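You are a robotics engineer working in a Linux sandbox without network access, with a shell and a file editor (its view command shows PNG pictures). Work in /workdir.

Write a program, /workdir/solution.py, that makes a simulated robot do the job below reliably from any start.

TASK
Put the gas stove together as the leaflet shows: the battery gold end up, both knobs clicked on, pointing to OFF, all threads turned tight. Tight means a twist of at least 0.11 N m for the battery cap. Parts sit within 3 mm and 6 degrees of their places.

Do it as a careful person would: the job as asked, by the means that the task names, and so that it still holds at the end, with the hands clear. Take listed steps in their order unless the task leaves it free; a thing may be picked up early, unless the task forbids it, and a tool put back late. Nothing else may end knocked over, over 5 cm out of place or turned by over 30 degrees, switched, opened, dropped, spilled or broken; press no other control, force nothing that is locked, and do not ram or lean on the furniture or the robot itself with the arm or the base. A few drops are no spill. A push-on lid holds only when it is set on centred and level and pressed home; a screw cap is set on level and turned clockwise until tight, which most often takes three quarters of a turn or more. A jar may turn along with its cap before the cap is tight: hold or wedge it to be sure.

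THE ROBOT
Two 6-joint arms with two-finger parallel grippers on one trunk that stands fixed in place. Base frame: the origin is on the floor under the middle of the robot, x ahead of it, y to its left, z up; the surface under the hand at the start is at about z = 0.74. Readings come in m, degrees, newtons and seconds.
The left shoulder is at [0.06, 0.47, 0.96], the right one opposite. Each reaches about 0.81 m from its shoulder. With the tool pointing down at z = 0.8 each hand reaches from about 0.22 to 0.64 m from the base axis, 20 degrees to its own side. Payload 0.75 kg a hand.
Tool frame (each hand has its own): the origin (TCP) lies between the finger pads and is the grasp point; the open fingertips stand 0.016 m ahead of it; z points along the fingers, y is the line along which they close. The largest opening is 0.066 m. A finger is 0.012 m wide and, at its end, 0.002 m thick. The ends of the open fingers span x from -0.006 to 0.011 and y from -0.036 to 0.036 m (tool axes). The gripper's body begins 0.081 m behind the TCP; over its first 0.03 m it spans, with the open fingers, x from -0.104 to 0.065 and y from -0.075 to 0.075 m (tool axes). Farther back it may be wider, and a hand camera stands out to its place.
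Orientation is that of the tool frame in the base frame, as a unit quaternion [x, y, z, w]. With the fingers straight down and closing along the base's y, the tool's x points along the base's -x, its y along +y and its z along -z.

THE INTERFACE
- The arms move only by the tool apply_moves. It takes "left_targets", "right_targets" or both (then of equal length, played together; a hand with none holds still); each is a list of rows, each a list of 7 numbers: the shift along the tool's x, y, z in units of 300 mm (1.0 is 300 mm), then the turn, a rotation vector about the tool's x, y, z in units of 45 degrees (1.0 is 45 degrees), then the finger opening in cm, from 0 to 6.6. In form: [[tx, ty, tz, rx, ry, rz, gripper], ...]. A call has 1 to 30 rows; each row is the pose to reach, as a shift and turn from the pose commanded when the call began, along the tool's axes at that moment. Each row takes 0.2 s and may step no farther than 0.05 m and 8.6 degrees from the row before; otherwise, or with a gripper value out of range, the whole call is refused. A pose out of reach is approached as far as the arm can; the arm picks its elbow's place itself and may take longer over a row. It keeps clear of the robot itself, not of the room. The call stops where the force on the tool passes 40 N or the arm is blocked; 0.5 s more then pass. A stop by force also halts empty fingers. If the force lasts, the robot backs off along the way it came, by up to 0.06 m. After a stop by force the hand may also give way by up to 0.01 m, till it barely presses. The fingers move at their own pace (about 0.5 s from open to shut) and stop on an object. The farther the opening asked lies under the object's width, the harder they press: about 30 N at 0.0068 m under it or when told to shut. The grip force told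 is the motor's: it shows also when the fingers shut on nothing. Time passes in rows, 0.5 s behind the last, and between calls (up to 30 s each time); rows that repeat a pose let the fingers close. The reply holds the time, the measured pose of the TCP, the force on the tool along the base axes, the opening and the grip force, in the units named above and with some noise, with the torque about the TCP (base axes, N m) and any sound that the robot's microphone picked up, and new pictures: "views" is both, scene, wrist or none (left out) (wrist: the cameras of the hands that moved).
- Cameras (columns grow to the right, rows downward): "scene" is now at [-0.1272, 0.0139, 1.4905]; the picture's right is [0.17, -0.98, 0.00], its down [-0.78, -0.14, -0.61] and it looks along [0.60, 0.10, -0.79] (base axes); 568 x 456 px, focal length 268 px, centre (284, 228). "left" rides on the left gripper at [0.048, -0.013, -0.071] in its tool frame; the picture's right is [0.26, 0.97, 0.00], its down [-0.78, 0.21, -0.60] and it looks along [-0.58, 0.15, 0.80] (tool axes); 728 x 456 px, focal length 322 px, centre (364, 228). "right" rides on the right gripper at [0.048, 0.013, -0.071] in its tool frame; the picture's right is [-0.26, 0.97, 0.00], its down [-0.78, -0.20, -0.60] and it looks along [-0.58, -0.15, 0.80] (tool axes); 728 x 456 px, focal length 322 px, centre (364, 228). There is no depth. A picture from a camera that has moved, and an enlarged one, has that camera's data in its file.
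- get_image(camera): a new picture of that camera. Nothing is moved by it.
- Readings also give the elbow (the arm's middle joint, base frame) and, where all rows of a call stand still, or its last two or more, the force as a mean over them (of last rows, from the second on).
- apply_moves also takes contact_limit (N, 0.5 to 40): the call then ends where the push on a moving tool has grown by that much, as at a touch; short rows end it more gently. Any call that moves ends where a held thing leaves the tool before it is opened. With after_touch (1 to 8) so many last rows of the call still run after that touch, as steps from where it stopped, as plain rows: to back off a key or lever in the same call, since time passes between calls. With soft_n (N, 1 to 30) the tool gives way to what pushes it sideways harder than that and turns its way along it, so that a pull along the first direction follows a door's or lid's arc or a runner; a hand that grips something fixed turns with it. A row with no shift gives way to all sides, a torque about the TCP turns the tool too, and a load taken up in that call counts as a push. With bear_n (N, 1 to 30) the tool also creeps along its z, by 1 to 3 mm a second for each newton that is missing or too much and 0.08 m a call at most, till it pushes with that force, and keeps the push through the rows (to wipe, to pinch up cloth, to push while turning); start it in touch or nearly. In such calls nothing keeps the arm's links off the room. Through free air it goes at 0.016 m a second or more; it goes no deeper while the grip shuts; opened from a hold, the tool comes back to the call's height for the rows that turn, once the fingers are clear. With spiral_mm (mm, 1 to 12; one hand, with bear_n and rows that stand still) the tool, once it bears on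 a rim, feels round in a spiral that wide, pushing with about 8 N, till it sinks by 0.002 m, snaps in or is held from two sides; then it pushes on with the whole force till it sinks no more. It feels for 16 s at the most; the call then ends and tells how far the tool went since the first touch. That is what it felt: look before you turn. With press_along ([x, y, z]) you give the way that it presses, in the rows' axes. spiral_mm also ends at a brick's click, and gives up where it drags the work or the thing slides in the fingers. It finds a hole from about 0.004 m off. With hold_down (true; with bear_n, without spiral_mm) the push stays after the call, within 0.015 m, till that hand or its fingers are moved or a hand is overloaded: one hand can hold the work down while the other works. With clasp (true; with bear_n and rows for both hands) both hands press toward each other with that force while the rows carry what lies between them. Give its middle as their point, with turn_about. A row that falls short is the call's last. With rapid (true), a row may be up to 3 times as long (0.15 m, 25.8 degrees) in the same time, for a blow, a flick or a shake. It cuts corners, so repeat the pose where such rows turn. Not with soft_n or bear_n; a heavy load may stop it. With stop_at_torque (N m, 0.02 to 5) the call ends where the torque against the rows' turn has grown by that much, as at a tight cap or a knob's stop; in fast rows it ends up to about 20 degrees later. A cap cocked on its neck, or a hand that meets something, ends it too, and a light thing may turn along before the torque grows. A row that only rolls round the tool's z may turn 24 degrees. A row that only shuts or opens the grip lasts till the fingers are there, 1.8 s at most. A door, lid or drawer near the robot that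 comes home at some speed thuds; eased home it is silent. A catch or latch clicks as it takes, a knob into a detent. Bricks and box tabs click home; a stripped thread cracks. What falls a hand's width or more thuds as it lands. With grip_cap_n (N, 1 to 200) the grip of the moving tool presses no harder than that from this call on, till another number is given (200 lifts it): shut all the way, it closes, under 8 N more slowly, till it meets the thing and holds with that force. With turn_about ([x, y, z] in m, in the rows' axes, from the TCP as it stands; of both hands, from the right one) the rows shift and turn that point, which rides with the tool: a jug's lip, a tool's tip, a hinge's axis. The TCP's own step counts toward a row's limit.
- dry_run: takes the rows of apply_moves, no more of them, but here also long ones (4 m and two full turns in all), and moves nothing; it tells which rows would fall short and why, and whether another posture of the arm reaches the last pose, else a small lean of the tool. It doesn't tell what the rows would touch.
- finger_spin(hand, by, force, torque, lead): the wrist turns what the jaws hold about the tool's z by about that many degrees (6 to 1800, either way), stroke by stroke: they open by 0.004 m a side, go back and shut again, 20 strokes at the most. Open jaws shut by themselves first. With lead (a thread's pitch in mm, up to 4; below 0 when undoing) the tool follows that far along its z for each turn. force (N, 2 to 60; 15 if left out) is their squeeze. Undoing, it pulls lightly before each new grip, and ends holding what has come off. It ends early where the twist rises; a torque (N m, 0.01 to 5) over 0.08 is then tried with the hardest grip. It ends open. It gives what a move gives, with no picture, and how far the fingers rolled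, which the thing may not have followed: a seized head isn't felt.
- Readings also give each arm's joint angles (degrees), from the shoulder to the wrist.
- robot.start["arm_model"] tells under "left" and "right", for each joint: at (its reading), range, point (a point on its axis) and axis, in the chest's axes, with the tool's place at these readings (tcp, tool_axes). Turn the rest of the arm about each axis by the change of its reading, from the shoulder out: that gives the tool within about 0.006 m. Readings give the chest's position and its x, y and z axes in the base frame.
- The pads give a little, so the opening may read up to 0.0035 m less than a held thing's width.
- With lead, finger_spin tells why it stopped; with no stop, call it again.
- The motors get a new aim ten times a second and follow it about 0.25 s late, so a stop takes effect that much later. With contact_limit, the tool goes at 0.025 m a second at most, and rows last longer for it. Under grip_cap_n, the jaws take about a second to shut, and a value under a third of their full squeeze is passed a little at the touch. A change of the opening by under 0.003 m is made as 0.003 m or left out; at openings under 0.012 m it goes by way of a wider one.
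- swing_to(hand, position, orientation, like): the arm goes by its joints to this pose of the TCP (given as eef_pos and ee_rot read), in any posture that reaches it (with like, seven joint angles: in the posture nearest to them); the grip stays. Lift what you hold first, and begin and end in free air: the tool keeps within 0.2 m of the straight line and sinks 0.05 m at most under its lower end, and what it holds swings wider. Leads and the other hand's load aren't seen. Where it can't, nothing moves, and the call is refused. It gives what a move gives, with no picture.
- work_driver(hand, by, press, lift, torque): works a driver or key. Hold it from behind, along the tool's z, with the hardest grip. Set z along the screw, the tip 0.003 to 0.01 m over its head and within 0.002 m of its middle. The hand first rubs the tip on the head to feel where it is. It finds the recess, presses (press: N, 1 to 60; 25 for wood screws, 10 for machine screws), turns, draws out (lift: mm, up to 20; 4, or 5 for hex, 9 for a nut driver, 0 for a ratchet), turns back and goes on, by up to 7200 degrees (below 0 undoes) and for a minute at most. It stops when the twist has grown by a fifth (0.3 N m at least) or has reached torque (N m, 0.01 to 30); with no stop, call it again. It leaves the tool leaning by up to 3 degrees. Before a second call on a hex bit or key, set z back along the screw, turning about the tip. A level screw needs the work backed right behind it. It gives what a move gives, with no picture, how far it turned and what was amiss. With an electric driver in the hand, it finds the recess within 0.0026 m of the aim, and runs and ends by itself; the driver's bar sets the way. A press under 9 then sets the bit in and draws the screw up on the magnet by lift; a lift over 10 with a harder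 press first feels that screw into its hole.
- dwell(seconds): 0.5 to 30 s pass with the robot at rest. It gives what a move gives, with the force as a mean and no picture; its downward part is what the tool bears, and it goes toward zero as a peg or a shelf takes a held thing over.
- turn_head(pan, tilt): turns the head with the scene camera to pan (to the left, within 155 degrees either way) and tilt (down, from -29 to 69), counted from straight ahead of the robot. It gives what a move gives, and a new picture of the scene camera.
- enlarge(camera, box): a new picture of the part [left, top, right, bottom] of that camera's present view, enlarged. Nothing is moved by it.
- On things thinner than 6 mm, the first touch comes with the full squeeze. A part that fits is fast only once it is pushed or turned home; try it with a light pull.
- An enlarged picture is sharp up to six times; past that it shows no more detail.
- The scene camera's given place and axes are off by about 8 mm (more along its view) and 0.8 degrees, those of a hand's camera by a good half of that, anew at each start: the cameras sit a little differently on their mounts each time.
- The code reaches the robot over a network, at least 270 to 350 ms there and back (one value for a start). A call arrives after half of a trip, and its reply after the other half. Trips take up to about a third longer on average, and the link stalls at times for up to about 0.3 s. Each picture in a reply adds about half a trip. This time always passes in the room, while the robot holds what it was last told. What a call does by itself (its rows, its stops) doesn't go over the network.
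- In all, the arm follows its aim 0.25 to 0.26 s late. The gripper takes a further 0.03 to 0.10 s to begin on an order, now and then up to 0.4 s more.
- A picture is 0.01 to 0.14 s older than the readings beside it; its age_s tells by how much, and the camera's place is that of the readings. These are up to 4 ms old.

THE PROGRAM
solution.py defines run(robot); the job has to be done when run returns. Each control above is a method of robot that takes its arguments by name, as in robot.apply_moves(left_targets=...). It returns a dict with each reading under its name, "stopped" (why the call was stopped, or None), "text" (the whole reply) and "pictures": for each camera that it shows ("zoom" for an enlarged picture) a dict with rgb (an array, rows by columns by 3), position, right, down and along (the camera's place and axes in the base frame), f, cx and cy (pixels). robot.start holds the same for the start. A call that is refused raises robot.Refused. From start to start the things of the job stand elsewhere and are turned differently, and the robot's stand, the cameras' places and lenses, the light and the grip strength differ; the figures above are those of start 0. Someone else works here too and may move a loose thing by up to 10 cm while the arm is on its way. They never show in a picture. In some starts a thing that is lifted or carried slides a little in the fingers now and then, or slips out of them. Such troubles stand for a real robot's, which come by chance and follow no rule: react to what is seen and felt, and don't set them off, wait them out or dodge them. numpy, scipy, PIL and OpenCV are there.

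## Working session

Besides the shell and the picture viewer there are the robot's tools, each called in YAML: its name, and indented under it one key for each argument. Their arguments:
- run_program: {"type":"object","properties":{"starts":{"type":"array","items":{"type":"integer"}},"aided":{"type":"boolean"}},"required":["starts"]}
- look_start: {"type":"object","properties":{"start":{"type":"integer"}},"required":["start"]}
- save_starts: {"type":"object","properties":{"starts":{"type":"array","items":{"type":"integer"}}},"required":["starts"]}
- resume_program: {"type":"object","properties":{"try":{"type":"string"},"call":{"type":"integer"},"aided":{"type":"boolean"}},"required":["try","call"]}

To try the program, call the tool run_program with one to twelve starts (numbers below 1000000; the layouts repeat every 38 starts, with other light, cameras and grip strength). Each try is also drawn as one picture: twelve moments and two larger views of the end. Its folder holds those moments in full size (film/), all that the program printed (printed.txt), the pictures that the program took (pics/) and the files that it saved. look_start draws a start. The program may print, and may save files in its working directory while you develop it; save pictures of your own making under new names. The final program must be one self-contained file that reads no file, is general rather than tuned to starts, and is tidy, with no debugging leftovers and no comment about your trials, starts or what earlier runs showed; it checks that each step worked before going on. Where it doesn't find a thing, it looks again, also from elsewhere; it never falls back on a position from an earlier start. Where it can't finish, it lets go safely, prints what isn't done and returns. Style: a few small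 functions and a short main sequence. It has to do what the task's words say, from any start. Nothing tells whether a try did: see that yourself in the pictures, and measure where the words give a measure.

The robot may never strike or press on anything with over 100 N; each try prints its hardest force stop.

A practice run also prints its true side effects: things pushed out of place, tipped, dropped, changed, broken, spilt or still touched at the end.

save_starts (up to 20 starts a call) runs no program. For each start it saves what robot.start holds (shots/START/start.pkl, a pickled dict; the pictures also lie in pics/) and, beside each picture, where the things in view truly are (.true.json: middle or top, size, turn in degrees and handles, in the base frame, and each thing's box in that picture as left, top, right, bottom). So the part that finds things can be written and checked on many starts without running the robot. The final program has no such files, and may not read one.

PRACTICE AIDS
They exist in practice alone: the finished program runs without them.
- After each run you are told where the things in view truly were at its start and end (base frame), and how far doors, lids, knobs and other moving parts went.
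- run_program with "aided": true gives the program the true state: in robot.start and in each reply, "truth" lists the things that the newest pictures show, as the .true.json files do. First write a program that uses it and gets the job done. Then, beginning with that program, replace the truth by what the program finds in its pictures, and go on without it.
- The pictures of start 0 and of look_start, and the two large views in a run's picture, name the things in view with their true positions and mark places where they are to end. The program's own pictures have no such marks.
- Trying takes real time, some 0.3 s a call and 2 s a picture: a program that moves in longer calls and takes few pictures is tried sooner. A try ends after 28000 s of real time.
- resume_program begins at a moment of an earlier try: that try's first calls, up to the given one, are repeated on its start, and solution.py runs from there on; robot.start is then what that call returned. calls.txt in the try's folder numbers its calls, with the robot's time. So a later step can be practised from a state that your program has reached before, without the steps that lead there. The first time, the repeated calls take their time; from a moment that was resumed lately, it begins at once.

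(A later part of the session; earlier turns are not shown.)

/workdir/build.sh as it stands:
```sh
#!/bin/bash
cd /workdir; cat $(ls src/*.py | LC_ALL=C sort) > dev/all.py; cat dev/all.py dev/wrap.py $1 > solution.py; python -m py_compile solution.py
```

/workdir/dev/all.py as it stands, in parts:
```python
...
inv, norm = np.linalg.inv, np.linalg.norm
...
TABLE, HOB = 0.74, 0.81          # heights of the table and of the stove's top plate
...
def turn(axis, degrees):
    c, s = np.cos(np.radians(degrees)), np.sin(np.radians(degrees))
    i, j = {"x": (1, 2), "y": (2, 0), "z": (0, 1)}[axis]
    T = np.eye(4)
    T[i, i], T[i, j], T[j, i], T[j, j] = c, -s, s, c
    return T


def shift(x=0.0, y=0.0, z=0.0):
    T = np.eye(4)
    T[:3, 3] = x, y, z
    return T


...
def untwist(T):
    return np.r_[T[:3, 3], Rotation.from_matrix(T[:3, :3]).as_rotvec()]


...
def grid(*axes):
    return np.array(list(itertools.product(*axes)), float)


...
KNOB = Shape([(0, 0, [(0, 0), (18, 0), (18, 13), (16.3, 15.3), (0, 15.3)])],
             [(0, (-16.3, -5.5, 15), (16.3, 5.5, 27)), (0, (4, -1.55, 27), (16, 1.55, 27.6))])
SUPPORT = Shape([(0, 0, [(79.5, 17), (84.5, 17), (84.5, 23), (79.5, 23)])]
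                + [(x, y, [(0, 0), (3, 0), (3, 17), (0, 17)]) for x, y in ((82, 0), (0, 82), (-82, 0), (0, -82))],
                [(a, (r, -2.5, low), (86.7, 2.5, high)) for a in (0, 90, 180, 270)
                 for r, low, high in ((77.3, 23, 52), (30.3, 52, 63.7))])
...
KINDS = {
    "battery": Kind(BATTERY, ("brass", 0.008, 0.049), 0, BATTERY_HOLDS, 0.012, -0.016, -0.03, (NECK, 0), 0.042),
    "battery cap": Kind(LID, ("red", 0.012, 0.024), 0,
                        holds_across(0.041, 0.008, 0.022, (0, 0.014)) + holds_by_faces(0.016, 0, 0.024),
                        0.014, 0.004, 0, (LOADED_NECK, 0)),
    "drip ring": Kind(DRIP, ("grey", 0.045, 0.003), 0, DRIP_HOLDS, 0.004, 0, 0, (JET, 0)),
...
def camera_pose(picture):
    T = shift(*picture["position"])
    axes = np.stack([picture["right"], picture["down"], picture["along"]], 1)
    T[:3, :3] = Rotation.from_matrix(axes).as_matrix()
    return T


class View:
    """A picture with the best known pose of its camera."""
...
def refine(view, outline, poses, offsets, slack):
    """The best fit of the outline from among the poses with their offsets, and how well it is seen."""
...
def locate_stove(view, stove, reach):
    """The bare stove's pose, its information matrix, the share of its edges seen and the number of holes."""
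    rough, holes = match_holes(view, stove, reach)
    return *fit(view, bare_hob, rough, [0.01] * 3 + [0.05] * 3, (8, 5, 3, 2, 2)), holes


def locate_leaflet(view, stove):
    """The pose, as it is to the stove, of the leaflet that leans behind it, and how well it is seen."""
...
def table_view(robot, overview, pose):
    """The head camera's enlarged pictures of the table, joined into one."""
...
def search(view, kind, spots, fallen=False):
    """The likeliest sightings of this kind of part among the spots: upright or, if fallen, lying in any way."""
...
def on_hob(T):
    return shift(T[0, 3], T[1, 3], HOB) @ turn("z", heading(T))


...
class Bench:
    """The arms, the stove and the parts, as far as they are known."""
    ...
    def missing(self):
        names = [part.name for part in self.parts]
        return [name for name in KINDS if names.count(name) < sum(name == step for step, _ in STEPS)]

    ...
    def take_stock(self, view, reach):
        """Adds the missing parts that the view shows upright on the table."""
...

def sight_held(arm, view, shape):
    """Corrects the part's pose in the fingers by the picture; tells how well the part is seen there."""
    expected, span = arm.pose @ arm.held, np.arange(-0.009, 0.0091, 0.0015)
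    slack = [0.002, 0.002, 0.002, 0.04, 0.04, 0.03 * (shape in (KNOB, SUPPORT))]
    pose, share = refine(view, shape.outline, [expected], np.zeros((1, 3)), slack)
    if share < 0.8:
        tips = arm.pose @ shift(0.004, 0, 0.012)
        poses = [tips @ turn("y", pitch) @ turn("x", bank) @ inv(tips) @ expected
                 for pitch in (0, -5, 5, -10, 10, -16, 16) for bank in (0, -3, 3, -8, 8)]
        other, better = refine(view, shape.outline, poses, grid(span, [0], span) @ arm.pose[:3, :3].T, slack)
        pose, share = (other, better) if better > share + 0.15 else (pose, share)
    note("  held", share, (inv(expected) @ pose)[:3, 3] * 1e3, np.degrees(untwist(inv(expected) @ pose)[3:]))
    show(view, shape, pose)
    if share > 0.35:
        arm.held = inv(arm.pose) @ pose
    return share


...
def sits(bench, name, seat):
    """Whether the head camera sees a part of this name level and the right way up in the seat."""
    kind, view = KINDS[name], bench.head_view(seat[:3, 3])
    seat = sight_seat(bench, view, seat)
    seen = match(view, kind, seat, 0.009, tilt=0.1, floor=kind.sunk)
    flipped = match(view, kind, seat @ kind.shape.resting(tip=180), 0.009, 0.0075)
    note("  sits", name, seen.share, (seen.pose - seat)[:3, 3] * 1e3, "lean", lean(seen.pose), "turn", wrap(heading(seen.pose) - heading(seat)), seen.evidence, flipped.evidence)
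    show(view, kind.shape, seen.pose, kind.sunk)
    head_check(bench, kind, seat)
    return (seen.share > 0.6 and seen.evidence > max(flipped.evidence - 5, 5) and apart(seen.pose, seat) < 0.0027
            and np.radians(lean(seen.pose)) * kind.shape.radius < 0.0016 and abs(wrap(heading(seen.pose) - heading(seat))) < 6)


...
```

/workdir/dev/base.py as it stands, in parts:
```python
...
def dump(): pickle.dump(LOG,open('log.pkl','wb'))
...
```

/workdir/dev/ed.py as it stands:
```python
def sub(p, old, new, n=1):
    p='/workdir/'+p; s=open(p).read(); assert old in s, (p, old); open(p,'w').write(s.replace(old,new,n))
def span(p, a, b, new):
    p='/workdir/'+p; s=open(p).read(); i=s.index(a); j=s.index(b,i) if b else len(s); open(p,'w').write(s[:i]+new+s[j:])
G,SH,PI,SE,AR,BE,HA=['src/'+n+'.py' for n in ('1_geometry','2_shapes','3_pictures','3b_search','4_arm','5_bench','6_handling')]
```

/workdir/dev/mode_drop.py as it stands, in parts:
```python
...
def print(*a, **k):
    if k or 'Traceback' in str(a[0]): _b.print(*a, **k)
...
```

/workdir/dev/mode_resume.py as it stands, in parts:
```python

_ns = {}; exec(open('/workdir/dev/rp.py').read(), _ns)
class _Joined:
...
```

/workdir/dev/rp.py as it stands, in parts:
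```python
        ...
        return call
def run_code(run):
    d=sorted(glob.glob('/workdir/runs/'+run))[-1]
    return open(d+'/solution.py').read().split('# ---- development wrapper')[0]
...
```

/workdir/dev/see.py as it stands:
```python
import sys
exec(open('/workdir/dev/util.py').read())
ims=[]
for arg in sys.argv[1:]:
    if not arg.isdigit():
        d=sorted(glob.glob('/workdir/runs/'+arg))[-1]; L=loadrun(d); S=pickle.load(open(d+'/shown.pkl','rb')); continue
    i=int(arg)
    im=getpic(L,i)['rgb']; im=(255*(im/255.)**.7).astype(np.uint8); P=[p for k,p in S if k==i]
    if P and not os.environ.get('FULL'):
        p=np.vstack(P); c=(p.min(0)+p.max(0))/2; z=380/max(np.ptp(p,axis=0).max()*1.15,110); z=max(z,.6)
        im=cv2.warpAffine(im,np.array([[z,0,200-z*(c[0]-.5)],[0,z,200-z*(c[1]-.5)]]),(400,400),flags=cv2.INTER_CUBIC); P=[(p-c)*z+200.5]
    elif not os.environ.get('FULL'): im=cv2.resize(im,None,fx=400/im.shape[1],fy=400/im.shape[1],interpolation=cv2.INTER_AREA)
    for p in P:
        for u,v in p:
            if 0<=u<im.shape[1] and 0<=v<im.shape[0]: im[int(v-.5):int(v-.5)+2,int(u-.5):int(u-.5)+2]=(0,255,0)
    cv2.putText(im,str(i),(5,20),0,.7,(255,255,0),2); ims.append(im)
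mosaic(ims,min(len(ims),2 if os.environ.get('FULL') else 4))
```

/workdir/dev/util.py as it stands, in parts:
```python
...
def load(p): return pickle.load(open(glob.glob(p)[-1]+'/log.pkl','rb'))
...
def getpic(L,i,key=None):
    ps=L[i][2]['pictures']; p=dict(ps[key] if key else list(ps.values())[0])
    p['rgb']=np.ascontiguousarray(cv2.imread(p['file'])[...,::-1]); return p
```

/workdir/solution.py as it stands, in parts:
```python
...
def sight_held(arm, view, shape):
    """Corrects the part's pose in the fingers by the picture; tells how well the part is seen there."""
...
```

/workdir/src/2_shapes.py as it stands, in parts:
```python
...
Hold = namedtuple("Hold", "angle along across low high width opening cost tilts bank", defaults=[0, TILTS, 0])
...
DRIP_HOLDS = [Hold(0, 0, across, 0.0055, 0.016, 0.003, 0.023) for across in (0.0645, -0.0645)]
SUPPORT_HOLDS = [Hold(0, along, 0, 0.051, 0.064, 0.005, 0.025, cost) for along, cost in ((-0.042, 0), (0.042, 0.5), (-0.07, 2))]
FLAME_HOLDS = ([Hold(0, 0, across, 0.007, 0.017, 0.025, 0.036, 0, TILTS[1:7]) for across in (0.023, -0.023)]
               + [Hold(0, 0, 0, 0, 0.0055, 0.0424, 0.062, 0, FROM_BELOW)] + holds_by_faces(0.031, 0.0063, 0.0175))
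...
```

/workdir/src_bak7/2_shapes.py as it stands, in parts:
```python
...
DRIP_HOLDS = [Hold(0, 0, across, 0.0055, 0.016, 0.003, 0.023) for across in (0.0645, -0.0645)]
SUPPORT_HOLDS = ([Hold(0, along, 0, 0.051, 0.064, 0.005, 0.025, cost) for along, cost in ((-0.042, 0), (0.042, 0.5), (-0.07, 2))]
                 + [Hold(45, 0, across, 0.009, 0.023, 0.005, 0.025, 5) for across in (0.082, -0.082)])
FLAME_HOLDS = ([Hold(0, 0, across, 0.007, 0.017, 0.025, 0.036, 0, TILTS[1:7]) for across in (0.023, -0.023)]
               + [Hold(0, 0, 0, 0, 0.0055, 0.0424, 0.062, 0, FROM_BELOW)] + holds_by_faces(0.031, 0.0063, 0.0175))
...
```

```bash
cd /workdir; export OMP_NUM_THREADS=1; python - <<'E'
exec(open('/workdir/dev/ed.py').read())
span(SH,'SUPPORT_HOLDS = [','FLAME_HOLDS','''SUPPORT_HOLDS = ([Hold(0, along, 0, 0.051, 0.064, 0.005, 0.025, cost) for along, cost in ((-0.042, 0), (0.042, 0.5), (-0.07, 2))]
                 + [Hold(0, -0.078, 0, 0.051, 0.064, 0.005, 0.025, 3, range(24, 61, 4))])
''')
E
./build.sh; for r in 115 118; do awk '/plan small burner cap/{f=1} /plan pan/{f=0} f' runs/023_start$r/notes.txt | grep -v -E "\] stove " | sed 's/array//g; s/  */ /g' | cut -c1-150; echo; done
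```

```text
[462] plan small burner cap left direct 5.0 (0, 0, 0) 45 [439.33 441.53 740. ] 0 [543.61 -86.9 842. ] 0
[464] inspect small burner cap 0.61 [ 0.21 0.58 -0.43] turn [ 0.01 -0.03 -0. ]
[468] settle 3 [0.87 0.16 0.98]
[469] settle 1 [-0.94 -0.64 -1.33]
[470] settle 1 [-0.18 -0.54 -0.64]
[471] gripped 0.0335 [ 1.28 0.05 -0.55]
[473] held 0.65 [ 5.5 0.31 -1.9 ] [ 0.28 -1.58 0. ]
[473] onto 0.68 [ 1.27 -1.29 0.3 ]
[473] seat [ 1.27 -1.29 0.3 ]
[475] settle 2 [ 0.05 0.23 -0.47]
[479] settle 4 [-0.78 0.55 -4.2 ]
[480] down [ 0.15 -0.84 4.86] [0.4 0.1 3.1]
[482] wiggle 0.002 [ 0.99 -1.52 1.87] [ 11. -12.5 -0.7]
[485] settle 3 [-0.74 -0.54 1.79]
[485] centred [-0.74 -0.54 4.71] [ 10.2 -11.7 -1.6]
[491] sits small burner cap 0.76 [-0.93 2.72 0.01] lean 3.21 turn -0.0 -0.33 -13.68
[491] TROUBLE small burner cap it does not sit right
[501] leads [(([564.2 , -87.78, 830.81]), 13, 0.47, 9), (([653.03, -9.12, 841.64]), 129, 0.38, -4)]
[503] trace small burner cap [564.2 -87.78 830.81] [(([539.2 , -84.5 , 855.58]), 15, 1.0, 29)]
[505] trace small burner cap [653.03 -9.12 841.64] [(([651.42, 25.64, 833.98]), 132, 0.42, -10)]
[507] trace small burner cap [543.61 -86.9 850. ] [(([539.07, -84.79, 855.51]), 15, 0.92, 25)]
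[507] at [539.2 -84.5 855.58] 14.8
[507] plan small burner cap right direct 0.9 (0, 0, 0) 30 [537.53 -83.31 847.85] 15 [543.61 -86.9 842. ] 0
[509] inspect small burner cap 0.8 [ 0.74 0.77 -0. ] turn [ 0.71 -0.01 0. ]
[512] settle 2 [ 0.38 -0.13 -0.05]
[513] settle 1 [-0.18 0.2 0.64]
[514] settle 1 [ 0.4 -0.06 0.1 ]
[515] gripped 0.0331 [ 0.5 0.12 -0.62]
[517] held 0.69 [ 0.84 -0.14 -1.09] [-1.2 0.03 -0. ]
[517] onto 0.92 [-1.67 0.56 0.62]
[517] seat [-1.67 0.56 0.62]
[518] settle 1 [-0.15 0.75 -0.21]
[522] settle 4 [ 0.5 0.18 -0.5 ]
[523] down [ 0.47 0.24 -0.4 ] [0.1 1.6 2.9]
[526] settle 3 [-0.27 0.01 -0.21]
[526] centred [-0.27 0.01 1.08] [-6.4 -5. -0.6]
[532] sits small burner cap 0.83 [-0.38 -0.73 0.02] lean 0.2 turn -0.0 14.63 4.16

[467] plan small burner cap right direct 3.9 (0, 0, 0) 45 [328.51 193.69 740. ] 0 [539.77 -85.8 842. ] 0
[470] inspect small burner cap 0.67 [-1.13 -0.42 -0.06] turn [-0.02 -0. -0. ]
[472] settle 1 [0.48 0.18 0.15]
[473] settle 1 [0.67 0.04 1.02]
[474] settle 1 [ 0.52 -0.62 -0.38]
[475] gripped 0.0334 [-0.41 1.24 -0.31]
[477] held 0.72 [ 6.53 -0.85 -1.46] [-0.76 -1.14 -2.1 ]
[477] onto 0.76 [-0.18 -0.69 0.55]
[477] seat [-0.18 -0.69 0.55]
[478] settle 1 [-0.28 0.11 -1.17]
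[480] settle 2 [0.35 0.46 0.81]
[481] down [0.68 0.84 4.12] [-1.7 -1.8 7.1]
[483] wiggle 0.002 [0.99 1.05 4.03] [ 0. -0.9 4.9]
[485] wiggle 0.003 [1.05 2.17 3.13] [6.3 4.1 2.7]
[488] settle 3 [-0.69 -0.22 0.16]
[488] centred [-0.69 -0.22 4.67] [ 1.4 1.7 -2.7]
[494] sits small burner cap 0.53 [ 1.56 -6.71 0.01] lean 4.88 turn 0.0002 -1.75 -12.24
[494] TROUBLE small burner cap it does not sit right
[504] leads [(([563.52, -92.96, 828.77]), 5, 0.93, 19)]
[506] trace small burner cap [563.52 -92.96 828.77] [(([537.45, -89.07, 853.24]), 17, 0.85, 33)]
[508] trace small burner cap [539.77 -85.8 850. ] [(([537.5 , -89.33, 853.79]), 18, 0.83, 34)]
[508] at [537.5 -89.33 853.79] 17.69
[508] plan small burner cap right direct 1.2 (0, 0, 0) 38 [536.3 -91.44 846.17] 18 [539.77 -85.8 842. ] 0
[510] inspect small burner cap 0.74 [-0.85 -0.44 0.99] turn [ 0.18 0.44 -0. ]
[513] settle 2 [-0.53 0.37 -0.46]
[514] settle 1 [ 0.23 0.12 -0.44]
[515] settle 1 [0.23 0.62 0.27]
[516] gripped 0.0331 [ 0.01 0.24 -0.32]
[518] held 0.6 [ 1.24 0.17 -0.36] [ 0.29 -0.58 -0. ]
[518] onto 0.86 [-1.44 -0.71 0.36]
[518] seat [-1.44 -0.71 0.36]
[519] settle 1 [ 0.58 0.63 -1.14]
[523] settle 4 [-0.49 0.18 0.86]
[524] down [ 1.51 1.04 -0.13] [0.8 0.6 1.9]
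[527] settle 3 [ 0.97 -0.1 -0.47]
[527] centred [ 0.97 -0.1 0.83] [ 6.1 3.9 -1.2]
[533] sits small burner cap 0.97 [ 0.59 -1.54 -0.01] lean 1.08 turn 0.0 20.28 10.84
```

```bash
cd /workdir; export OMP_NUM_THREADS=1; python dev/see.py 023_start115 464 473 517 023_start118 470 477 518; cat runs/0{19,20,23}*/notes.txt | awk '/ plan /{p=$0} / held /{print p, "::", $0}' | grep "burner cap" | sed -E 's/.*plan ([a-z ]+) (left|right) (direct|relay) [0-9.]+ \([^)]*\) (-?[0-9]+).*held ([0-9.]+) \[([^]]*)\].*/\4 \1 \5 \6/' | awk '$1>=38' | sort -n | tr '\n' ';'
```

```text
38 small burner cap 0.56  0.42 -0.33 -0.14;38 small burner cap 0.6  1.24  0.17 -0.36;38 small burner cap 0.62  1.15  0.12 -0.86;45 large burner cap 0.57  0.04 -0.11  0.01;45 large burner cap 0.63  1.01  0.45 -0.13;45 large burner cap 0.7  0.42 -0.7  -0.63;45 large burner cap 0.72  5.28 -1.16 -0.98;45 large burner cap 0.73  1.39  0.14 -0.74;45 large burner cap 0.73  2.69  0.62 -0.57;45 small burner cap 0.59  0.18 -0.3   0.43;45 small burner cap 0.65  5.5   0.31 -1.9 ;45 small burner cap 0.72  6.53 -0.85 -1.46;
```

View /workdir/pics/a.png

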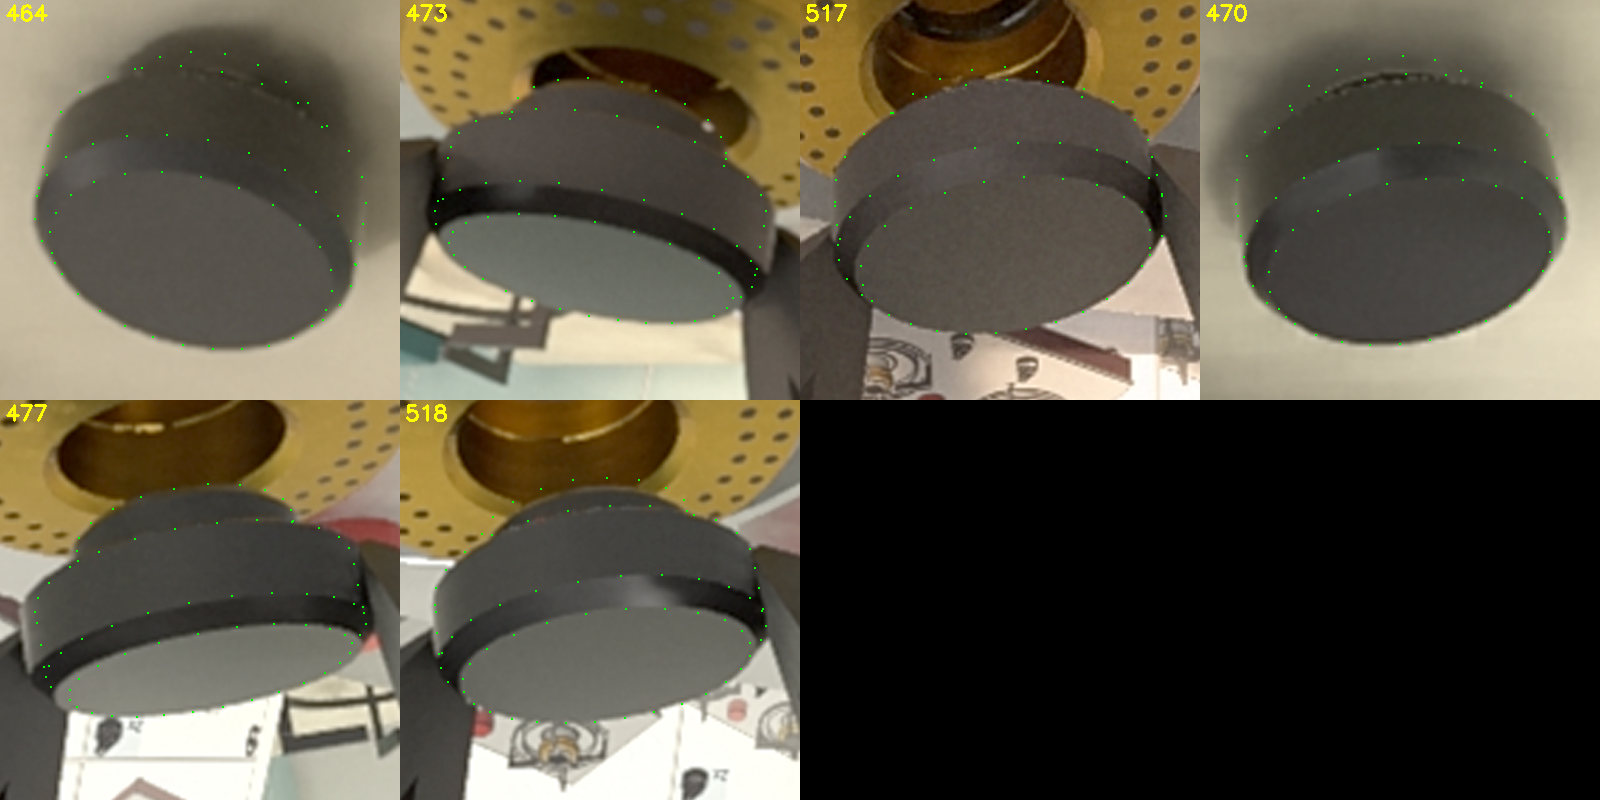

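```bash
cd /workdir; export OMP_NUM_THREADS=1; cat > dev/heldbig.py <<'E'
import glob,re,sys,numpy as np
for d in sorted(sum((glob.glob('/workdir/runs/'+a) for a in sys.argv[1:]),[])):
    L=open(d+'/notes.txt').read().split('\n')
    for i,l in enumerate(L):
        if ' plan ' in l: m=re.search(r'plan ([a-z ]+) (left|right) (direct|relay) \S+ \([^)]*\) (-?\d+)',l); p=m and (m[1],m[3],m[4])
        if '  held ' in l:
            v=[np.array(x.split(),float) for x in re.findall(r'\[([^\]]*)\]',l)[1:]]
            if np.linalg.norm(v[0])>3.2 or abs(v[1][:2]).max()>4:
                o=''
                for k in L[i+1:]:
                    if ' plan ' in k: break
                    o+='w'*('wiggle' in k)+'T'*('TROUBLE' in k)+'H'*('  held ' in k)
                print(d[-12:].replace('start',''),l.split()[0],*p,l.split()[2],v[0].round(1),v[1].round(),o)
E
python dev/heldbig.py '019*' '020*' '023*'; cat runs/0{19,20,23}*/notes.txt | grep -c " held "; cat runs/0{19,20,23}*/notes.txt | grep TROUBLE | sed -E 's/.*TROUBLE //; s/stopped in row.*hand\)//' | cut -c1-60 | sort | uniq -c | sort -rn
```

```text
/019_97 [189] drip ring direct 0 0.73 [ 5.2 -0.6  0.7] [-1. -1. -0.] w
/019_97 [352] large flame ring relay -15 0.94 [-1.5 -0.2 -1.7] [2. 5. 0.] 
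/019_97 [581] knob direct 0 0.93 [-4.4  0.  -0.8] [ 0.  1. -0.] 
/019_97 [615] knob direct 0 0.93 [-1.5 -0.2 -3.6] [-1.  1. -0.] ww
/019_98 [95] battery cap direct 30 0.77 [ 3.6 -0.   1.4] [ 0. -1. -0.] 
/019_98 [211] drip ring direct 0 0.68 [-0.1 -0.8  4.4] [-1. -1.  0.] 
/019_98 [618] knob direct 0 0.74 [-1.8  0.4  0.1] [-0. -8.  1.] T
/019_99 [261] drip ring direct 0 0.93 [4.  1.  0.4] [ 0. -1.  0.] 
020_103 [243] drip ring direct 0 0.83 [ 2.  -0.4  4. ] [-0. -0. -0.] 
020_103 [267] drip ring direct 10 0.84 [-0.2  1.  -4.4] [ 1. -1.  0.] 
020_103 [311] large base direct 10 0.86 [-1.   0.4 -5.7] [ 0.  2. -1.] w
020_104 [225] drip ring direct 0 0.74 [-0.8  1.6  3.1] [ 3. -0. -0.] 
020_105 [188] drip ring direct 0 0.88 [-3.3 -0.4  2.6] [ 1. -0.  0.] 
020_105 [217] drip ring direct 20 0.92 [2.5 1.  2.1] [-1. -0. -1.] w
020_106 [231] drip ring direct 10 0.5 [ 2.3 -0.7  4. ] [-0. -0. -0.] w
020_106 [617] knob relay -15 0.8 [ 1.9 -0.9 -0.4] [-3. -6.  0.] 
023_112 [456] large burner cap direct 45 0.72 [ 5.3 -1.2 -1. ] [-1. -1. -2.] w
023_112 [525] pan support direct 20 0.55 [ 2.8 -0.2  2.1] [-0. -0. -0.] 
023_114 [106] battery cap direct 10 0.87 [ 1.7  0.2 -0.3] [ 1. -6.  0.] wwwwwww
023_114 [317] drip ring direct 0 0.66 [ 3.4 -0.4  0.3] [0. 2. 0.] 
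023_114 [348] drip ring direct 10 0.73 [2.9 0.4 2.2] [-2.  0. -1.] 
023_115 [473] small burner cap direct 45 0.65 [ 5.5  0.3 -1.9] [ 0. -2.  0.] wT
023_117 [178] drip ring direct 0 0.77 [-2.  -1.3 -8. ] [-4. -1.  0.] 
023_118 [252] drip ring direct 10 0.78 [-3.4  1.6  0.9] [ 1. -1. -0.] 
023_118 [477] small burner cap direct 45 0.72 [ 6.5 -0.8 -1.5] [-1. -1. -2.] wwT
398
     11 battery no hand can get at it
      3 small burner cap it is no longer as it was seen
      3 large flame ring something is in the fingers' way
      2 small burner cap it does not sit right
      2 battery : the held thing left the tool; the commanded pose i
      1 small flame ring it is no longer as it was seen
      1 small flame ring : the held thing left the tool; the command
      1 small burner cap the fingers did not close on it
      1 small base the fingers did not close on it
      1 small base it is no longer as it was seen
      1 small base : the held thing left the tool; the commanded pos
      1 pan support something is in the fingers' way
      1 pan support no hand can get at it
      1 pan support : the held thing left the tool; the commanded po
      1 pan support : the force on the tool passed its limit at 48 N
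      1 large flame ring : the held thing left the tool; the command
      1 large burner cap it is no longer as it was seen
      1 large burner cap it does not sit right
      1 knob it is not fast
      1 drip ring something is in the fingers' way
      1 battery it is no longer as it was seen
      1 battery cap it is no longer as it was seen
      1 battery cap : the held thing left the tool; the commanded po
      1 battery a pose was out of reach
```

```bash
cd /workdir; export OMP_NUM_THREADS=1; cat > dev/heldget.py <<'E'
import sys
ns={}; exec(open('/workdir/dev/rp.py').read(),ns)
import pickle,cv2
run=sys.argv[1]; L=ns['loadrun'](run); g={}; exec(ns['run_code'](run),g)
for n in ('note','show','keep','head_check','heard'): g[n]=lambda *a:None
R=ns['Replay'](L); out=[]; old=g['sight_held']
def sh(arm,view,shape):
    e=dict(run=run,call=R.i,pose=view.pose,clear=cv2.imencode('.png',view.clear)[1],tool=arm.pose,held=arm.held,name=[n for n,k in g['KINDS'].items() if k.shape is shape][0])
    r=old(arm,view,shape); e['after']=arm.held; out.append(e); return r
g['sight_held']=sh; g['sits']=(lambda f:f)(g['sits'])
try: g['run'](R)
except Exception as e: print(run,'ended',repr(e)[:80])
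pickle.dump(out,open('/workdir/dev/held_%s.pkl'%run,'wb')); print(run,len(out),R.i,len(L))
E
ls runs/023_start115 | head -20; echo 023_start112 023_start115 023_start118 023_start114 023_start117 020_start103 020_start106 019_start97 019_start98 020_start105 | tr ' ' '\n' | timeout 570 xargs -P2 -n1 python dev/heldget.py
```

```text
calls.txt
crc.pkl
film
film.png
kept.pkl
log.pkl
notes.txt
pics
printed.txt
shown.pkl
solution.py
The stove is put together.
023_start112 17 636 637
small burner cap: it does not sit right
The stove is put together.
023_start115 18 661 662
battery: it is no longer as it was seen
small burner cap: it does not sit right
The stove is put together.
023_start118 18 666 667
The stove is put together.
023_start117 16 555 556
small base: stopped in row 7 (right hand): the held thing left the tool; the commanded pose is now the measured one
large flame ring: something is in the fingers' way
large flame ring: something is in the fingers' way
large flame ring: something is in the fingers' way
The stove is put together.
020_start103 19 790 791
small base: it is no longer as it was seen
pan support: no hand can get at it
pan support: stopped in row 23 (left hand): the force on the tool passed its limit at 48 N (the readings are from after the stop); the commanded pose is now the measured one
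pan support: something is in the fingers' way
The stove is put together.
023_start114 18 826 827
battery cap: it is no longer as it was seen
large flame ring: stopped in row 5 (left hand): the held thing left the tool; the commanded pose is now the measured one
The stove is put together.
020_start106 19 689 690
small base: the fingers did not close on it
pan support: stopped in row 6 (left hand): the held thing left the tool; the commanded pose is now the measured one
The stove is put together.
019_start97 16 639 640
small flame ring: it is no longer as it was seen
small flame ring: stopped in row 5 (left hand): the held thing left the tool; the commanded pose is now the measured one
large burner cap: it does not sit right
knob: it is not fast
The stove is put together.
019_start98 19 706 707
The stove is put together.
020_start105 16 594 595
```

```bash
cd /workdir; export OMP_NUM_THREADS=1; cat > dev/heldtest.py <<'E'
import sys,pickle,glob
ns={}; exec(open('/workdir/dev/rp.py').read(),ns)
exec(open('/workdir/dev/all.py').read())
np.set_printoptions(suppress=True,linewidth=200,precision=1)
for f in sorted(glob.glob('/workdir/dev/held_*.pkl')):
    E=pickle.load(open(f,'rb')); L=ns['loadrun'](E[0]['run'])
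    for e in E:
        view=View(ns['getpic'](L,e['call']),e['pose']); view.clear=cv2.imdecode(e['clear'],0); shape=KINDS[e['name']].shape
        expected, span = e['tool']@e['held'], np.arange(-0.009, 0.0091, 0.0015)
        slack = [0.002, 0.002, 0.002, 0.04, 0.04, 0.03 * (shape in (KNOB, SUPPORT))]
        pose, share = refine(view, shape.outline, [expected], np.zeros((1, 3)), slack)
        if share<.8:
            tips = e['tool'] @ shift(0.004, 0, 0.012)
            poses = [tips @ turn("y", pitch) @ turn("x", bank) @ inv(tips) @ expected for pitch in (0, -5, 5, -10, 10, -16, 16) for bank in (0, -3, 3, -8, 8)]
            other, better = refine(view, shape.outline, poses, grid(span, [0], span) @ e['tool'][:3, :3].T, slack)
            d=(other-pose)[:3,3]; ray=pose[:3,3]-view.pose[:3,3]; ray/=norm(ray)
            if better>share+.1 and norm(d)>.0015: print(e['run'][-3:],e['call'],e['name'],'%.2f %.2f'%(share,better),(inv(expected)@pose)[:3,3]*1e3,(inv(expected)@other)[:3,3]*1e3,np.degrees(untwist(inv(expected)@other)[3:5]).round(),'along %.1f across %.1f'%(d@ray*1e3,norm(d-d@ray*ray)*1e3))
E
python dev/heldtest.py
```

```text
t97 189 drip ring 0.26 0.73 [ 1.   0.2 -0.5] [ 5.2 -0.6  0.7] [-1. -1.] along 0.1 across 4.4
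t97 581 knob 0.24 0.93 [ 0.2 -0.6  0.3] [-4.4  0.  -0.7] [0. 1.] along 2.6 across 4.0
t98 95 battery cap 0.30 0.77 [ 1.  -0.  -0.2] [ 3.6 -0.   1.4] [ 0. -1.] along 1.1 across 2.8
t98 211 drip ring 0.37 0.68 [-0.3 -0.1  1.5] [-0.1 -0.8  4.4] [-1. -1.] along -2.5 across 1.7
t98 539 small burner cap 0.59 0.71 [ 0.2 -0.3  0.4] [ 3.9  0.6 -0.4] [ 0. -1.] along 3.8 across 0.7
103 243 drip ring 0.18 0.83 [-0.2 -0.1  0.5] [ 2.  -0.4  4. ] [-0. -0.] along -1.9 across 3.7
103 267 drip ring 0.09 0.84 [ 0.8  0.8 -0.5] [-0.2  1.  -4.4] [ 1. -1.] along 2.0 across 3.5
103 311 large base 0.39 0.86 [-0.8  0.5 -0.4] [-1.   0.4 -5.7] [0. 2.] along 4.2 across 3.2
103 514 large flame ring 0.21 0.94 [-0.3 -0.3  0.2] [2.1 0.3 0.5] [-0. -2.] along 1.3 across 2.1
105 188 drip ring 0.30 0.88 [ 0.2 -0.5  0.5] [-3.3 -0.4  2.5] [ 1. -0.] along -2.7 across 3.0
105 217 drip ring 0.24 0.92 [0.1 0.2 0.1] [2.5 1.  2.1] [-1. -0.] along -0.3 across 3.2
105 468 pan support 0.47 0.57 [ 0.   0.  -0.5] [-0.2 -0.2  1.5] [-0. -0.] along -1.7 across 1.1
105 525 knob 0.36 0.97 [-0.4  0.6 -1.4] [ 2.1  0.1 -0.1] [-1. -0.] along 0.1 across 2.9
106 231 drip ring 0.07 0.50 [-0.5  0.6 -0.5] [ 2.3 -0.7  4. ] [-0. -0.] along -2.8 across 4.7
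106 259 drip ring 0.51 0.72 [-1.5 -0.7 -0.8] [-2.3  0.1  0.4] [ 0. -0.] along -1.7 across 0.3
106 617 knob 0.64 0.80 [ 0.9 -0.5  1.9] [ 1.9 -0.9 -0.4] [-3. -6.] along 2.4 across 1.0
112 456 large burner cap 0.46 0.72 [0.2 0.2 0.3] [ 5.3 -1.2 -1. ] [-1. -1.] along 5.3 across 1.1
112 525 pan support 0.34 0.55 [0.2 0.3 0.3] [ 2.9 -0.2  2.1] [-0. -0.] along 0.6 across 3.2
114 106 battery cap 0.55 0.87 [-0.4 -0.1  0.9] [ 1.7  0.3 -0.3] [ 1. -6.] along 2.2 across 1.1
114 317 drip ring 0.16 0.66 [ 0.4  0.8 -0.3] [ 3.4 -0.4  0.3] [0. 2.] along -0.2 across 3.2
114 348 drip ring 0.19 0.73 [ 0.6 -0.5  0. ] [2.9 0.4 2.2] [-2.  0.] along -1.0 across 3.2
115 225 drip ring 0.31 0.71 [-0.2  0.   1.2] [-0.1  2.1  1.7] [3. 0.] along 0.9 across 2.0
115 473 small burner cap 0.47 0.65 [ 0.9 -0.  -0.4] [ 5.5  0.3 -1.9] [ 0. -2.] along 4.8 across 0.7
115 644 knob 0.26 0.93 [ 0.2 -0.6 -1.8] [ 2.2 -0.4 -0.1] [-1. -1.] along -0.5 across 2.6
117 178 drip ring 0.14 0.77 [0.2 1.  0.3] [-2.  -1.3 -8. ] [-4. -1.] along 3.5 across 8.2
118 123 battery cap 0.23 0.86 [ 0.4 -0.2 -0.3] [ 2.  -0.1  0.9] [ 0. -1.] along 0.9 across 1.8
118 252 drip ring 0.19 0.78 [-0.5 -0.1 -0.5] [-3.4  1.6  0.9] [ 1. -1.] along -3.3 across 1.6
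118 477 small burner cap 0.50 0.72 [1.  0.4 0. ] [ 6.5 -0.9 -1.5] [-1. -1.] along 5.8 across 0.8
```

```bash
cd /workdir; export OMP_NUM_THREADS=1; python - <<'E'
exec(open('/workdir/dev/ed.py').read())
sub(HA,'''        pose, share = (other, better) if better > share + 0.15 else (pose, share)
''','''        deeper = norm((other - view.pose)[:3, 3]) - norm((pose - view.pose)[:3, 3])     # depth is easily mistaken
        pose, share = (other, better) if better > share + 0.12 + 35 * abs(deeper) else (pose, share)
''')
E
./build.sh; cat > dev/stocktest.py <<'E'
import sys,json,pickle,time,glob,re
ns={}; exec(open('/workdir/dev/rp.py').read(),ns); getpic=ns['getpic']
exec(open('/workdir/dev/all.py').read())
N=[]
def note(*a): N.append(a)
for d in sorted(sum((glob.glob('/workdir/runs/'+a) for a in sys.argv[1:]),[])):
    s=int(d.split('start')[1]); L=ns['loadrun'](d)
    class R:
        i=2
        def enlarge(s,**k):
            while L[s.i][0]!='enlarge': s.i+=1
            s.i+=1; return {'pictures':{'zoom':getpic(L,s.i-1,'zoom')}}
    ov=getpic(L,0,'scene'); v=table_view(R(),ov,camera_pose(ov)); seen=locate_stove(v,shift(.5,0,HOB),.4)[0]
    b=Bench.__new__(Bench); b.parts=[]; b.stove=on_hob(seen); v.pose=b.stove@inv(seen)@v.pose
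    ov=dict(ov); ov['rgb']=cv2.resize(np.ascontiguousarray(cv2.imread(sorted(glob.glob(d+'/film/*.png'))[-1])[...,::-1]),(730,456),interpolation=cv2.INTER_CUBIC)[:,81:649].copy()
    b.leaflet,share=locate_leaflet(View(ov,v.pose),b.stove); N.clear(); t0=time.time(); b.take_stock(v,2.0)
    th=json.load(open(f'/workdir/shots/{s%38}/pics/000_scene.true.json'))['things']; c=[t for t in th if t['name']=='gas stove'][0]['centre']
    off=b.stove[:2,3]-[c[0],c[1]+.011]
    err=[min(norm(p.pose[:2,3]-off-t['centre'][:2]) for t in th) for p in b.parts]
    print(s,round(share,2),len(b.parts),b.missing(),'supports',[round(n[2],2) for n in N if n[1]=='pan support'],'unmatched',[p.name for p,e in zip(b.parts,err) if e>.006],round(time.time()-t0),flush=True)
E
(python dev/stocktest.py '019*' '020_start10[4-7]' > /tmp/a.txt & python dev/stocktest.py '023*' '020_start10[89]' '020_start110' > /tmp/b.txt; wait); cat /tmp/a.txt /tmp/b.txt | sed 's/np.float64//g'
```

```text
100 0.98 14 [] supports [(0.85), (0.85)] unmatched [] 13
101 0.98 14 [] supports [(0.83), (0.88)] unmatched ['pan support', 'small flame ring'] 13
102 0.99 14 [] supports [(0.83), (0.85)] unmatched [] 11
103 0.92 14 [] supports [(0.84), (0.86)] unmatched [] 13
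96 1.0 14 [] supports [(0.82), (0.85)] unmatched [] 13
97 0.99 14 [] supports [(0.82), (0.85)] unmatched ['pan support', 'small flame ring', 'large flame ring'] 13
98 0.99 14 [] supports [(0.81), (0.86)] unmatched [] 13
99 0.95 14 [] supports [(0.88), (0.86)] unmatched [] 13
104 0.99 14 [] supports [(0.86), (0.87)] unmatched ['pan support', 'pan support', 'drip ring', 'drip ring', 'large base', 'large flame ring', 'small base', 'small flame ring'] 13
105 0.99 14 [] supports [(0.83), (0.84)] unmatched [] 13
106 0.99 14 [] supports [(0.85), (0.82)] unmatched ['pan support', 'small flame ring'] 13
107 0.98 13 ['small burner cap'] supports [(0.85), (0.88)] unmatched ['pan support', 'pan support', 'large base', 'small base', 'large flame ring', 'small flame ring'] 12
108 1.0 14 [] supports [(0.86), (0.84)] unmatched [] 14
109 0.99 14 [] supports [(0.85), (0.83)] unmatched [] 14
110 0.98 14 [] supports [(0.84), (0.84)] unmatched [] 12
111 0.99 14 [] supports [(0.84), (0.85)] unmatched ['pan support', 'large base'] 13
112 0.99 14 [] supports [(0.83), (0.87)] unmatched [] 13
113 1.0 14 [] supports [(0.83), (0.83)] unmatched [] 12
114 0.99 14 [] supports [(0.84), (0.83)] unmatched [] 12
115 0.98 14 [] supports [(0.83), (0.84)] unmatched ['small flame ring'] 13
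116 0.99 14 [] supports [(0.86), (0.79)] unmatched [] 14
117 1.0 14 [] supports [(0.86), (0.84)] unmatched [] 11
118 0.99 14 [] supports [(0.83), (0.85)] unmatched ['large base', 'small flame ring'] 13
```

```bash
cd /workdir; export OMP_NUM_THREADS=1; grep -n "found" runs/020_start107/notes.txt | cut -c1-90; sed -i 's/err=\[min(norm(p.pose\[:2,3\]-off-t\[.centre.\]\[:2\]) for t in th)/err=[min(norm((inv(b.stove)@p.pose)[:2,3]+[c[0],c[1]+.011]-t["centre"][:2]) for t in th)/' dev/stocktest.py; (python dev/stocktest.py '020_start10[47]' '019_start97' > /tmp/a.txt & python dev/stocktest.py '023_start11[18]' '019_start101' > /tmp/b.txt; wait); cat /tmp/a.txt /tmp/b.txt | sed 's/np.float64//g'
```

```text
26:[66] found pan support 0.86 256.32 [666.27 560.83 740.  ]
27:[66] found pan support 0.88 211.41 [ 722.11 -359.18  740.05]
28:[66] found drip ring 0.87 127.87 [ 521.52 -290.32  739.99]
29:[66] found drip ring 0.85 106.67 [426.35 441.96 739.98]
30:[66] found small flame ring 0.95 59.4 [276.97 488.1  740.  ]
31:[66] found large base 0.85 54.73 [ 240.85 -216.64  740.02]
32:[66] found small base 0.82 53.46 [327.46 616.88 740.01]
33:[66] found knob 0.92 48.35 [251.24 163.35 739.99]
34:[66] found battery 0.92 46.72 [266.98 228.51 739.99]
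35:[66] found knob 0.98 46.7 [290.21  56.28 740.  ]
36:[66] found large flame ring 0.91 45.91 [ 262.48 -323.28  740.  ]
37:[66] found battery cap 1.0 30.09 [265.68  -5.95 740.  ]
38:[66] found large burner cap 1.0 24.14 [276.85 -99.67 740.  ]
39:[66] found small burner cap 1.0 14.84 [228.96 349.42 740.  ]
97 0.99 14 [] supports [(0.82), (0.85)] unmatched [] 13
104 0.99 14 [] supports [(0.86), (0.87)] unmatched [] 14
107 0.98 13 ['small burner cap'] supports [(0.85), (0.88)] unmatched [] 13
101 0.98 14 [] supports [(0.83), (0.88)] unmatched [] 14
111 0.99 14 [] supports [(0.84), (0.85)] unmatched [] 14
118 0.99 14 [] supports [(0.83), (0.85)] unmatched [] 13
```

```bash
cd /workdir; export OMP_NUM_THREADS=1; grep -E "sits|\] stove " runs/023_start114/notes.txt | sed 's/array//g; s/  */ /g' | cut -c1-90 | sed -n '10,34p'; awk '/plan battery cap/{f=1} /plan drip/{f=0} f' runs/023_start114/notes.txt | grep -v -E "\] stove |settle" | sed 's/array//g; s/  */ /g' | cut -c1-110 | head -32
```

```text
[408] sits large base 0.77 [-0.32 -0.01 0.02] lean 1.05 turn -0.0001 52.14 4.25
[414] stove 0.92 [-0.18 -0.03 -0. ] -0.0134
[430] stove 0.92 [-0.18 -0.03 -0. ] -0.0109
[457] sits small base 0.71 [ 0.73 -0.44 0. ] lean 1.28 turn 0.0 35.5 -3.49
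[463] stove 0.92 [-0.17 -0.03 -0. ] -0.013
[506] sits large flame ring 0.86 [ 0.41 0.63 -0. ] lean 0.27 turn 0.0 43.02 5.84
[512] stove 0.92 [-0.17 -0.04 -0. ] -0.0131
[537] sits small flame ring 0.93 [-1.23 0.52 0.01] lean 0.28 turn 0.0 45.56 19.88
[543] stove 0.92 [-0.18 -0.04 -0. ] -0.0118
[580] sits large burner cap 0.96 [0.1 0.82 0.02] lean 0.37 turn -0.0 22.5 11.57
[586] stove 0.93 [-0.18 -0.03 -0. ] -0.0101
[616] sits small burner cap 0.89 [-0.46 -0.47 0.01] lean 0.63 turn 0.0 17.27 10.44
[622] stove 0.92 [-0.17 -0.03 -0. ] -0.0118
[632] stove 0.93 [-0.17 -0.03 -0. ] -0.0109
[664] stove 0.93 [-0.18 -0.04 -0. ] -0.0101
[692] stove 0.92 [-0.19 -0.05 -0. ] -0.0093
[721] sits pan support 0.78 [-0.44 -0.32 0.24] lean 0.0563 turn -0.32 210.94 -281.37
[727] stove 0.81 [-0.23 -0.05 -0. ] 0.0071
[752] sits pan support 0.79 [0.89 0.65 0.29] lean 0.0304 turn 0.0551 228.72 -303.63
[758] stove 0.69 [-0.29 -0.06 -0. ] -0.0082
[786] sits knob 0.78 [ 1.05 -0.93 -0. ] lean 1.29 turn -1.75 41.64 -0.32
[792] stove 0.67 [-0.28 -0.06 -0. ] -0.0059
[826] sits knob 0.81 [ 1.39 0.42 -0.01] lean 1.08 turn -1.57 52.97 3.01
[97] plan battery cap left direct 2.0 (0, 0, 0) 10 [254.53 -50.09 740. ] 0 [538.72 93.65 810. ] 0
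[99] inspect battery cap 0.94 [ 1.11 -1.79 2.06] turn [-0. -0.13 0. ]
[104] gripped 0.0393 [-0.64 -1.18 -0.96]
[106] held 0.87 [ 1.74 0.25 -0.29] [ 0.59 -5.58 0.02]
[106] onto 0.93 [-0.26 1.02 0.3 ]
[106] seat [-0.26 1.02 0.3 ]
[113] down [-4.15 2.94 5.93] [-7.8 7.2 1.8]
[115] wiggle 0.002 [-4.39 3.51 5.5 ] [-7.3 6. 2.4]
[117] wiggle 0.003 [-3.95 3.07 5.4 ] [-8.6 8.6 3.9]
[119] wiggle 0.0045 [-4.58 3.1 4.99] [-9.2 6. 3.2]
[122] wiggle peck [-4.76 3.81 6.03] [ 9.4 -8.5 -0.3]
[125] wiggle peck [-5.22 3.22 7.32] [-2.3 1.4 0.7]
[128] wiggle peck [-4.97 4.35 6.38] [ 12.5 -10.7 0.4]
[131] wiggle peck [-4.79 1.87 3.76] [-8. 6.4 3.4]
[133] stroke 12 [-3.04 3.77 7.1 ] [ 5.9 -5. 2.3] 0.09 0.0393 []
[140] stroke 40 [-0.77 0.28 2.45] [-8.8 7.3 -0.3] 0.07 0.0393 []
[146] stroke 68 [-0.34 -0.16 5.31] [-9.5 7.6 3.1] 0.1 0.0397 []
[152] stroke 96 [ 0.02 -0.15 4.07] [-8.5 6.9 2.5] 0.04 0.0395 []
[158] stroke 124 [ 0.59 -0.9 3.67] [-6.8 6. 0.2] 0.03 0.0393 []
[164] stroke 152 [ 0.08 -0.35 3.44] [-9.6 6.1 1.5] 0.08 0.0393 []
[170] stroke 180 [ 0.26 -0.67 2.84] [-5. 2.6 0.2] 0.09 0.0393 []
[177] stroke 208 [-0.3 -0.28 2.28] [-12. 8.5 2. ] 0.06 0.0393 []
[183] stroke 236 [ 0.12 -1.32 2.71] [-6.5 4.3 -0.2] 0.05 0.0393 []
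[189] stroke 264 [-0. -1.01 2.97] [-7.8 6.5 0.2] 0.07 0.0393 []
[195] stroke 292 [ 0.11 -0.6 4.17] [-5.6 3.9 3.4] 0.06 0.0397 []
[201] stroke 320 [ 0.22 -0.56 3.05] [-9.7 5.7 2.1] 0.07 0.0395 []
[207] stroke 348 [ 0.5 -0.83 0.73] [-5.5 4.9 -3.2] 0.11 0.0391 []
[213] stroke 376 [-0.1 0.25 2.38] [-11.3 8.7 3.4] 0.08 0.0393 []
[219] stroke 404 [ 0.22 -0.67 3.15] [-6.7 4.2 1.4] 0.1 0.0395 []
[226] stroke 432 [-1.53 0.93 -1.64] [-6.8 5.6 0.1] 0.07 0.0393 []
[232] stroke 460 [-0.17 -0.78 2.69] [-5.7 4. 2.5] 0.09 0.0395 []
[238] stroke 488 [-0.38 -0.3 2.11] [-7.6 5.8 1.2] 0.08 0.0395 []
```

```bash
cd /workdir; ./build.sh; grep -c "open('/workdir" solution.py
```

```text
0
```

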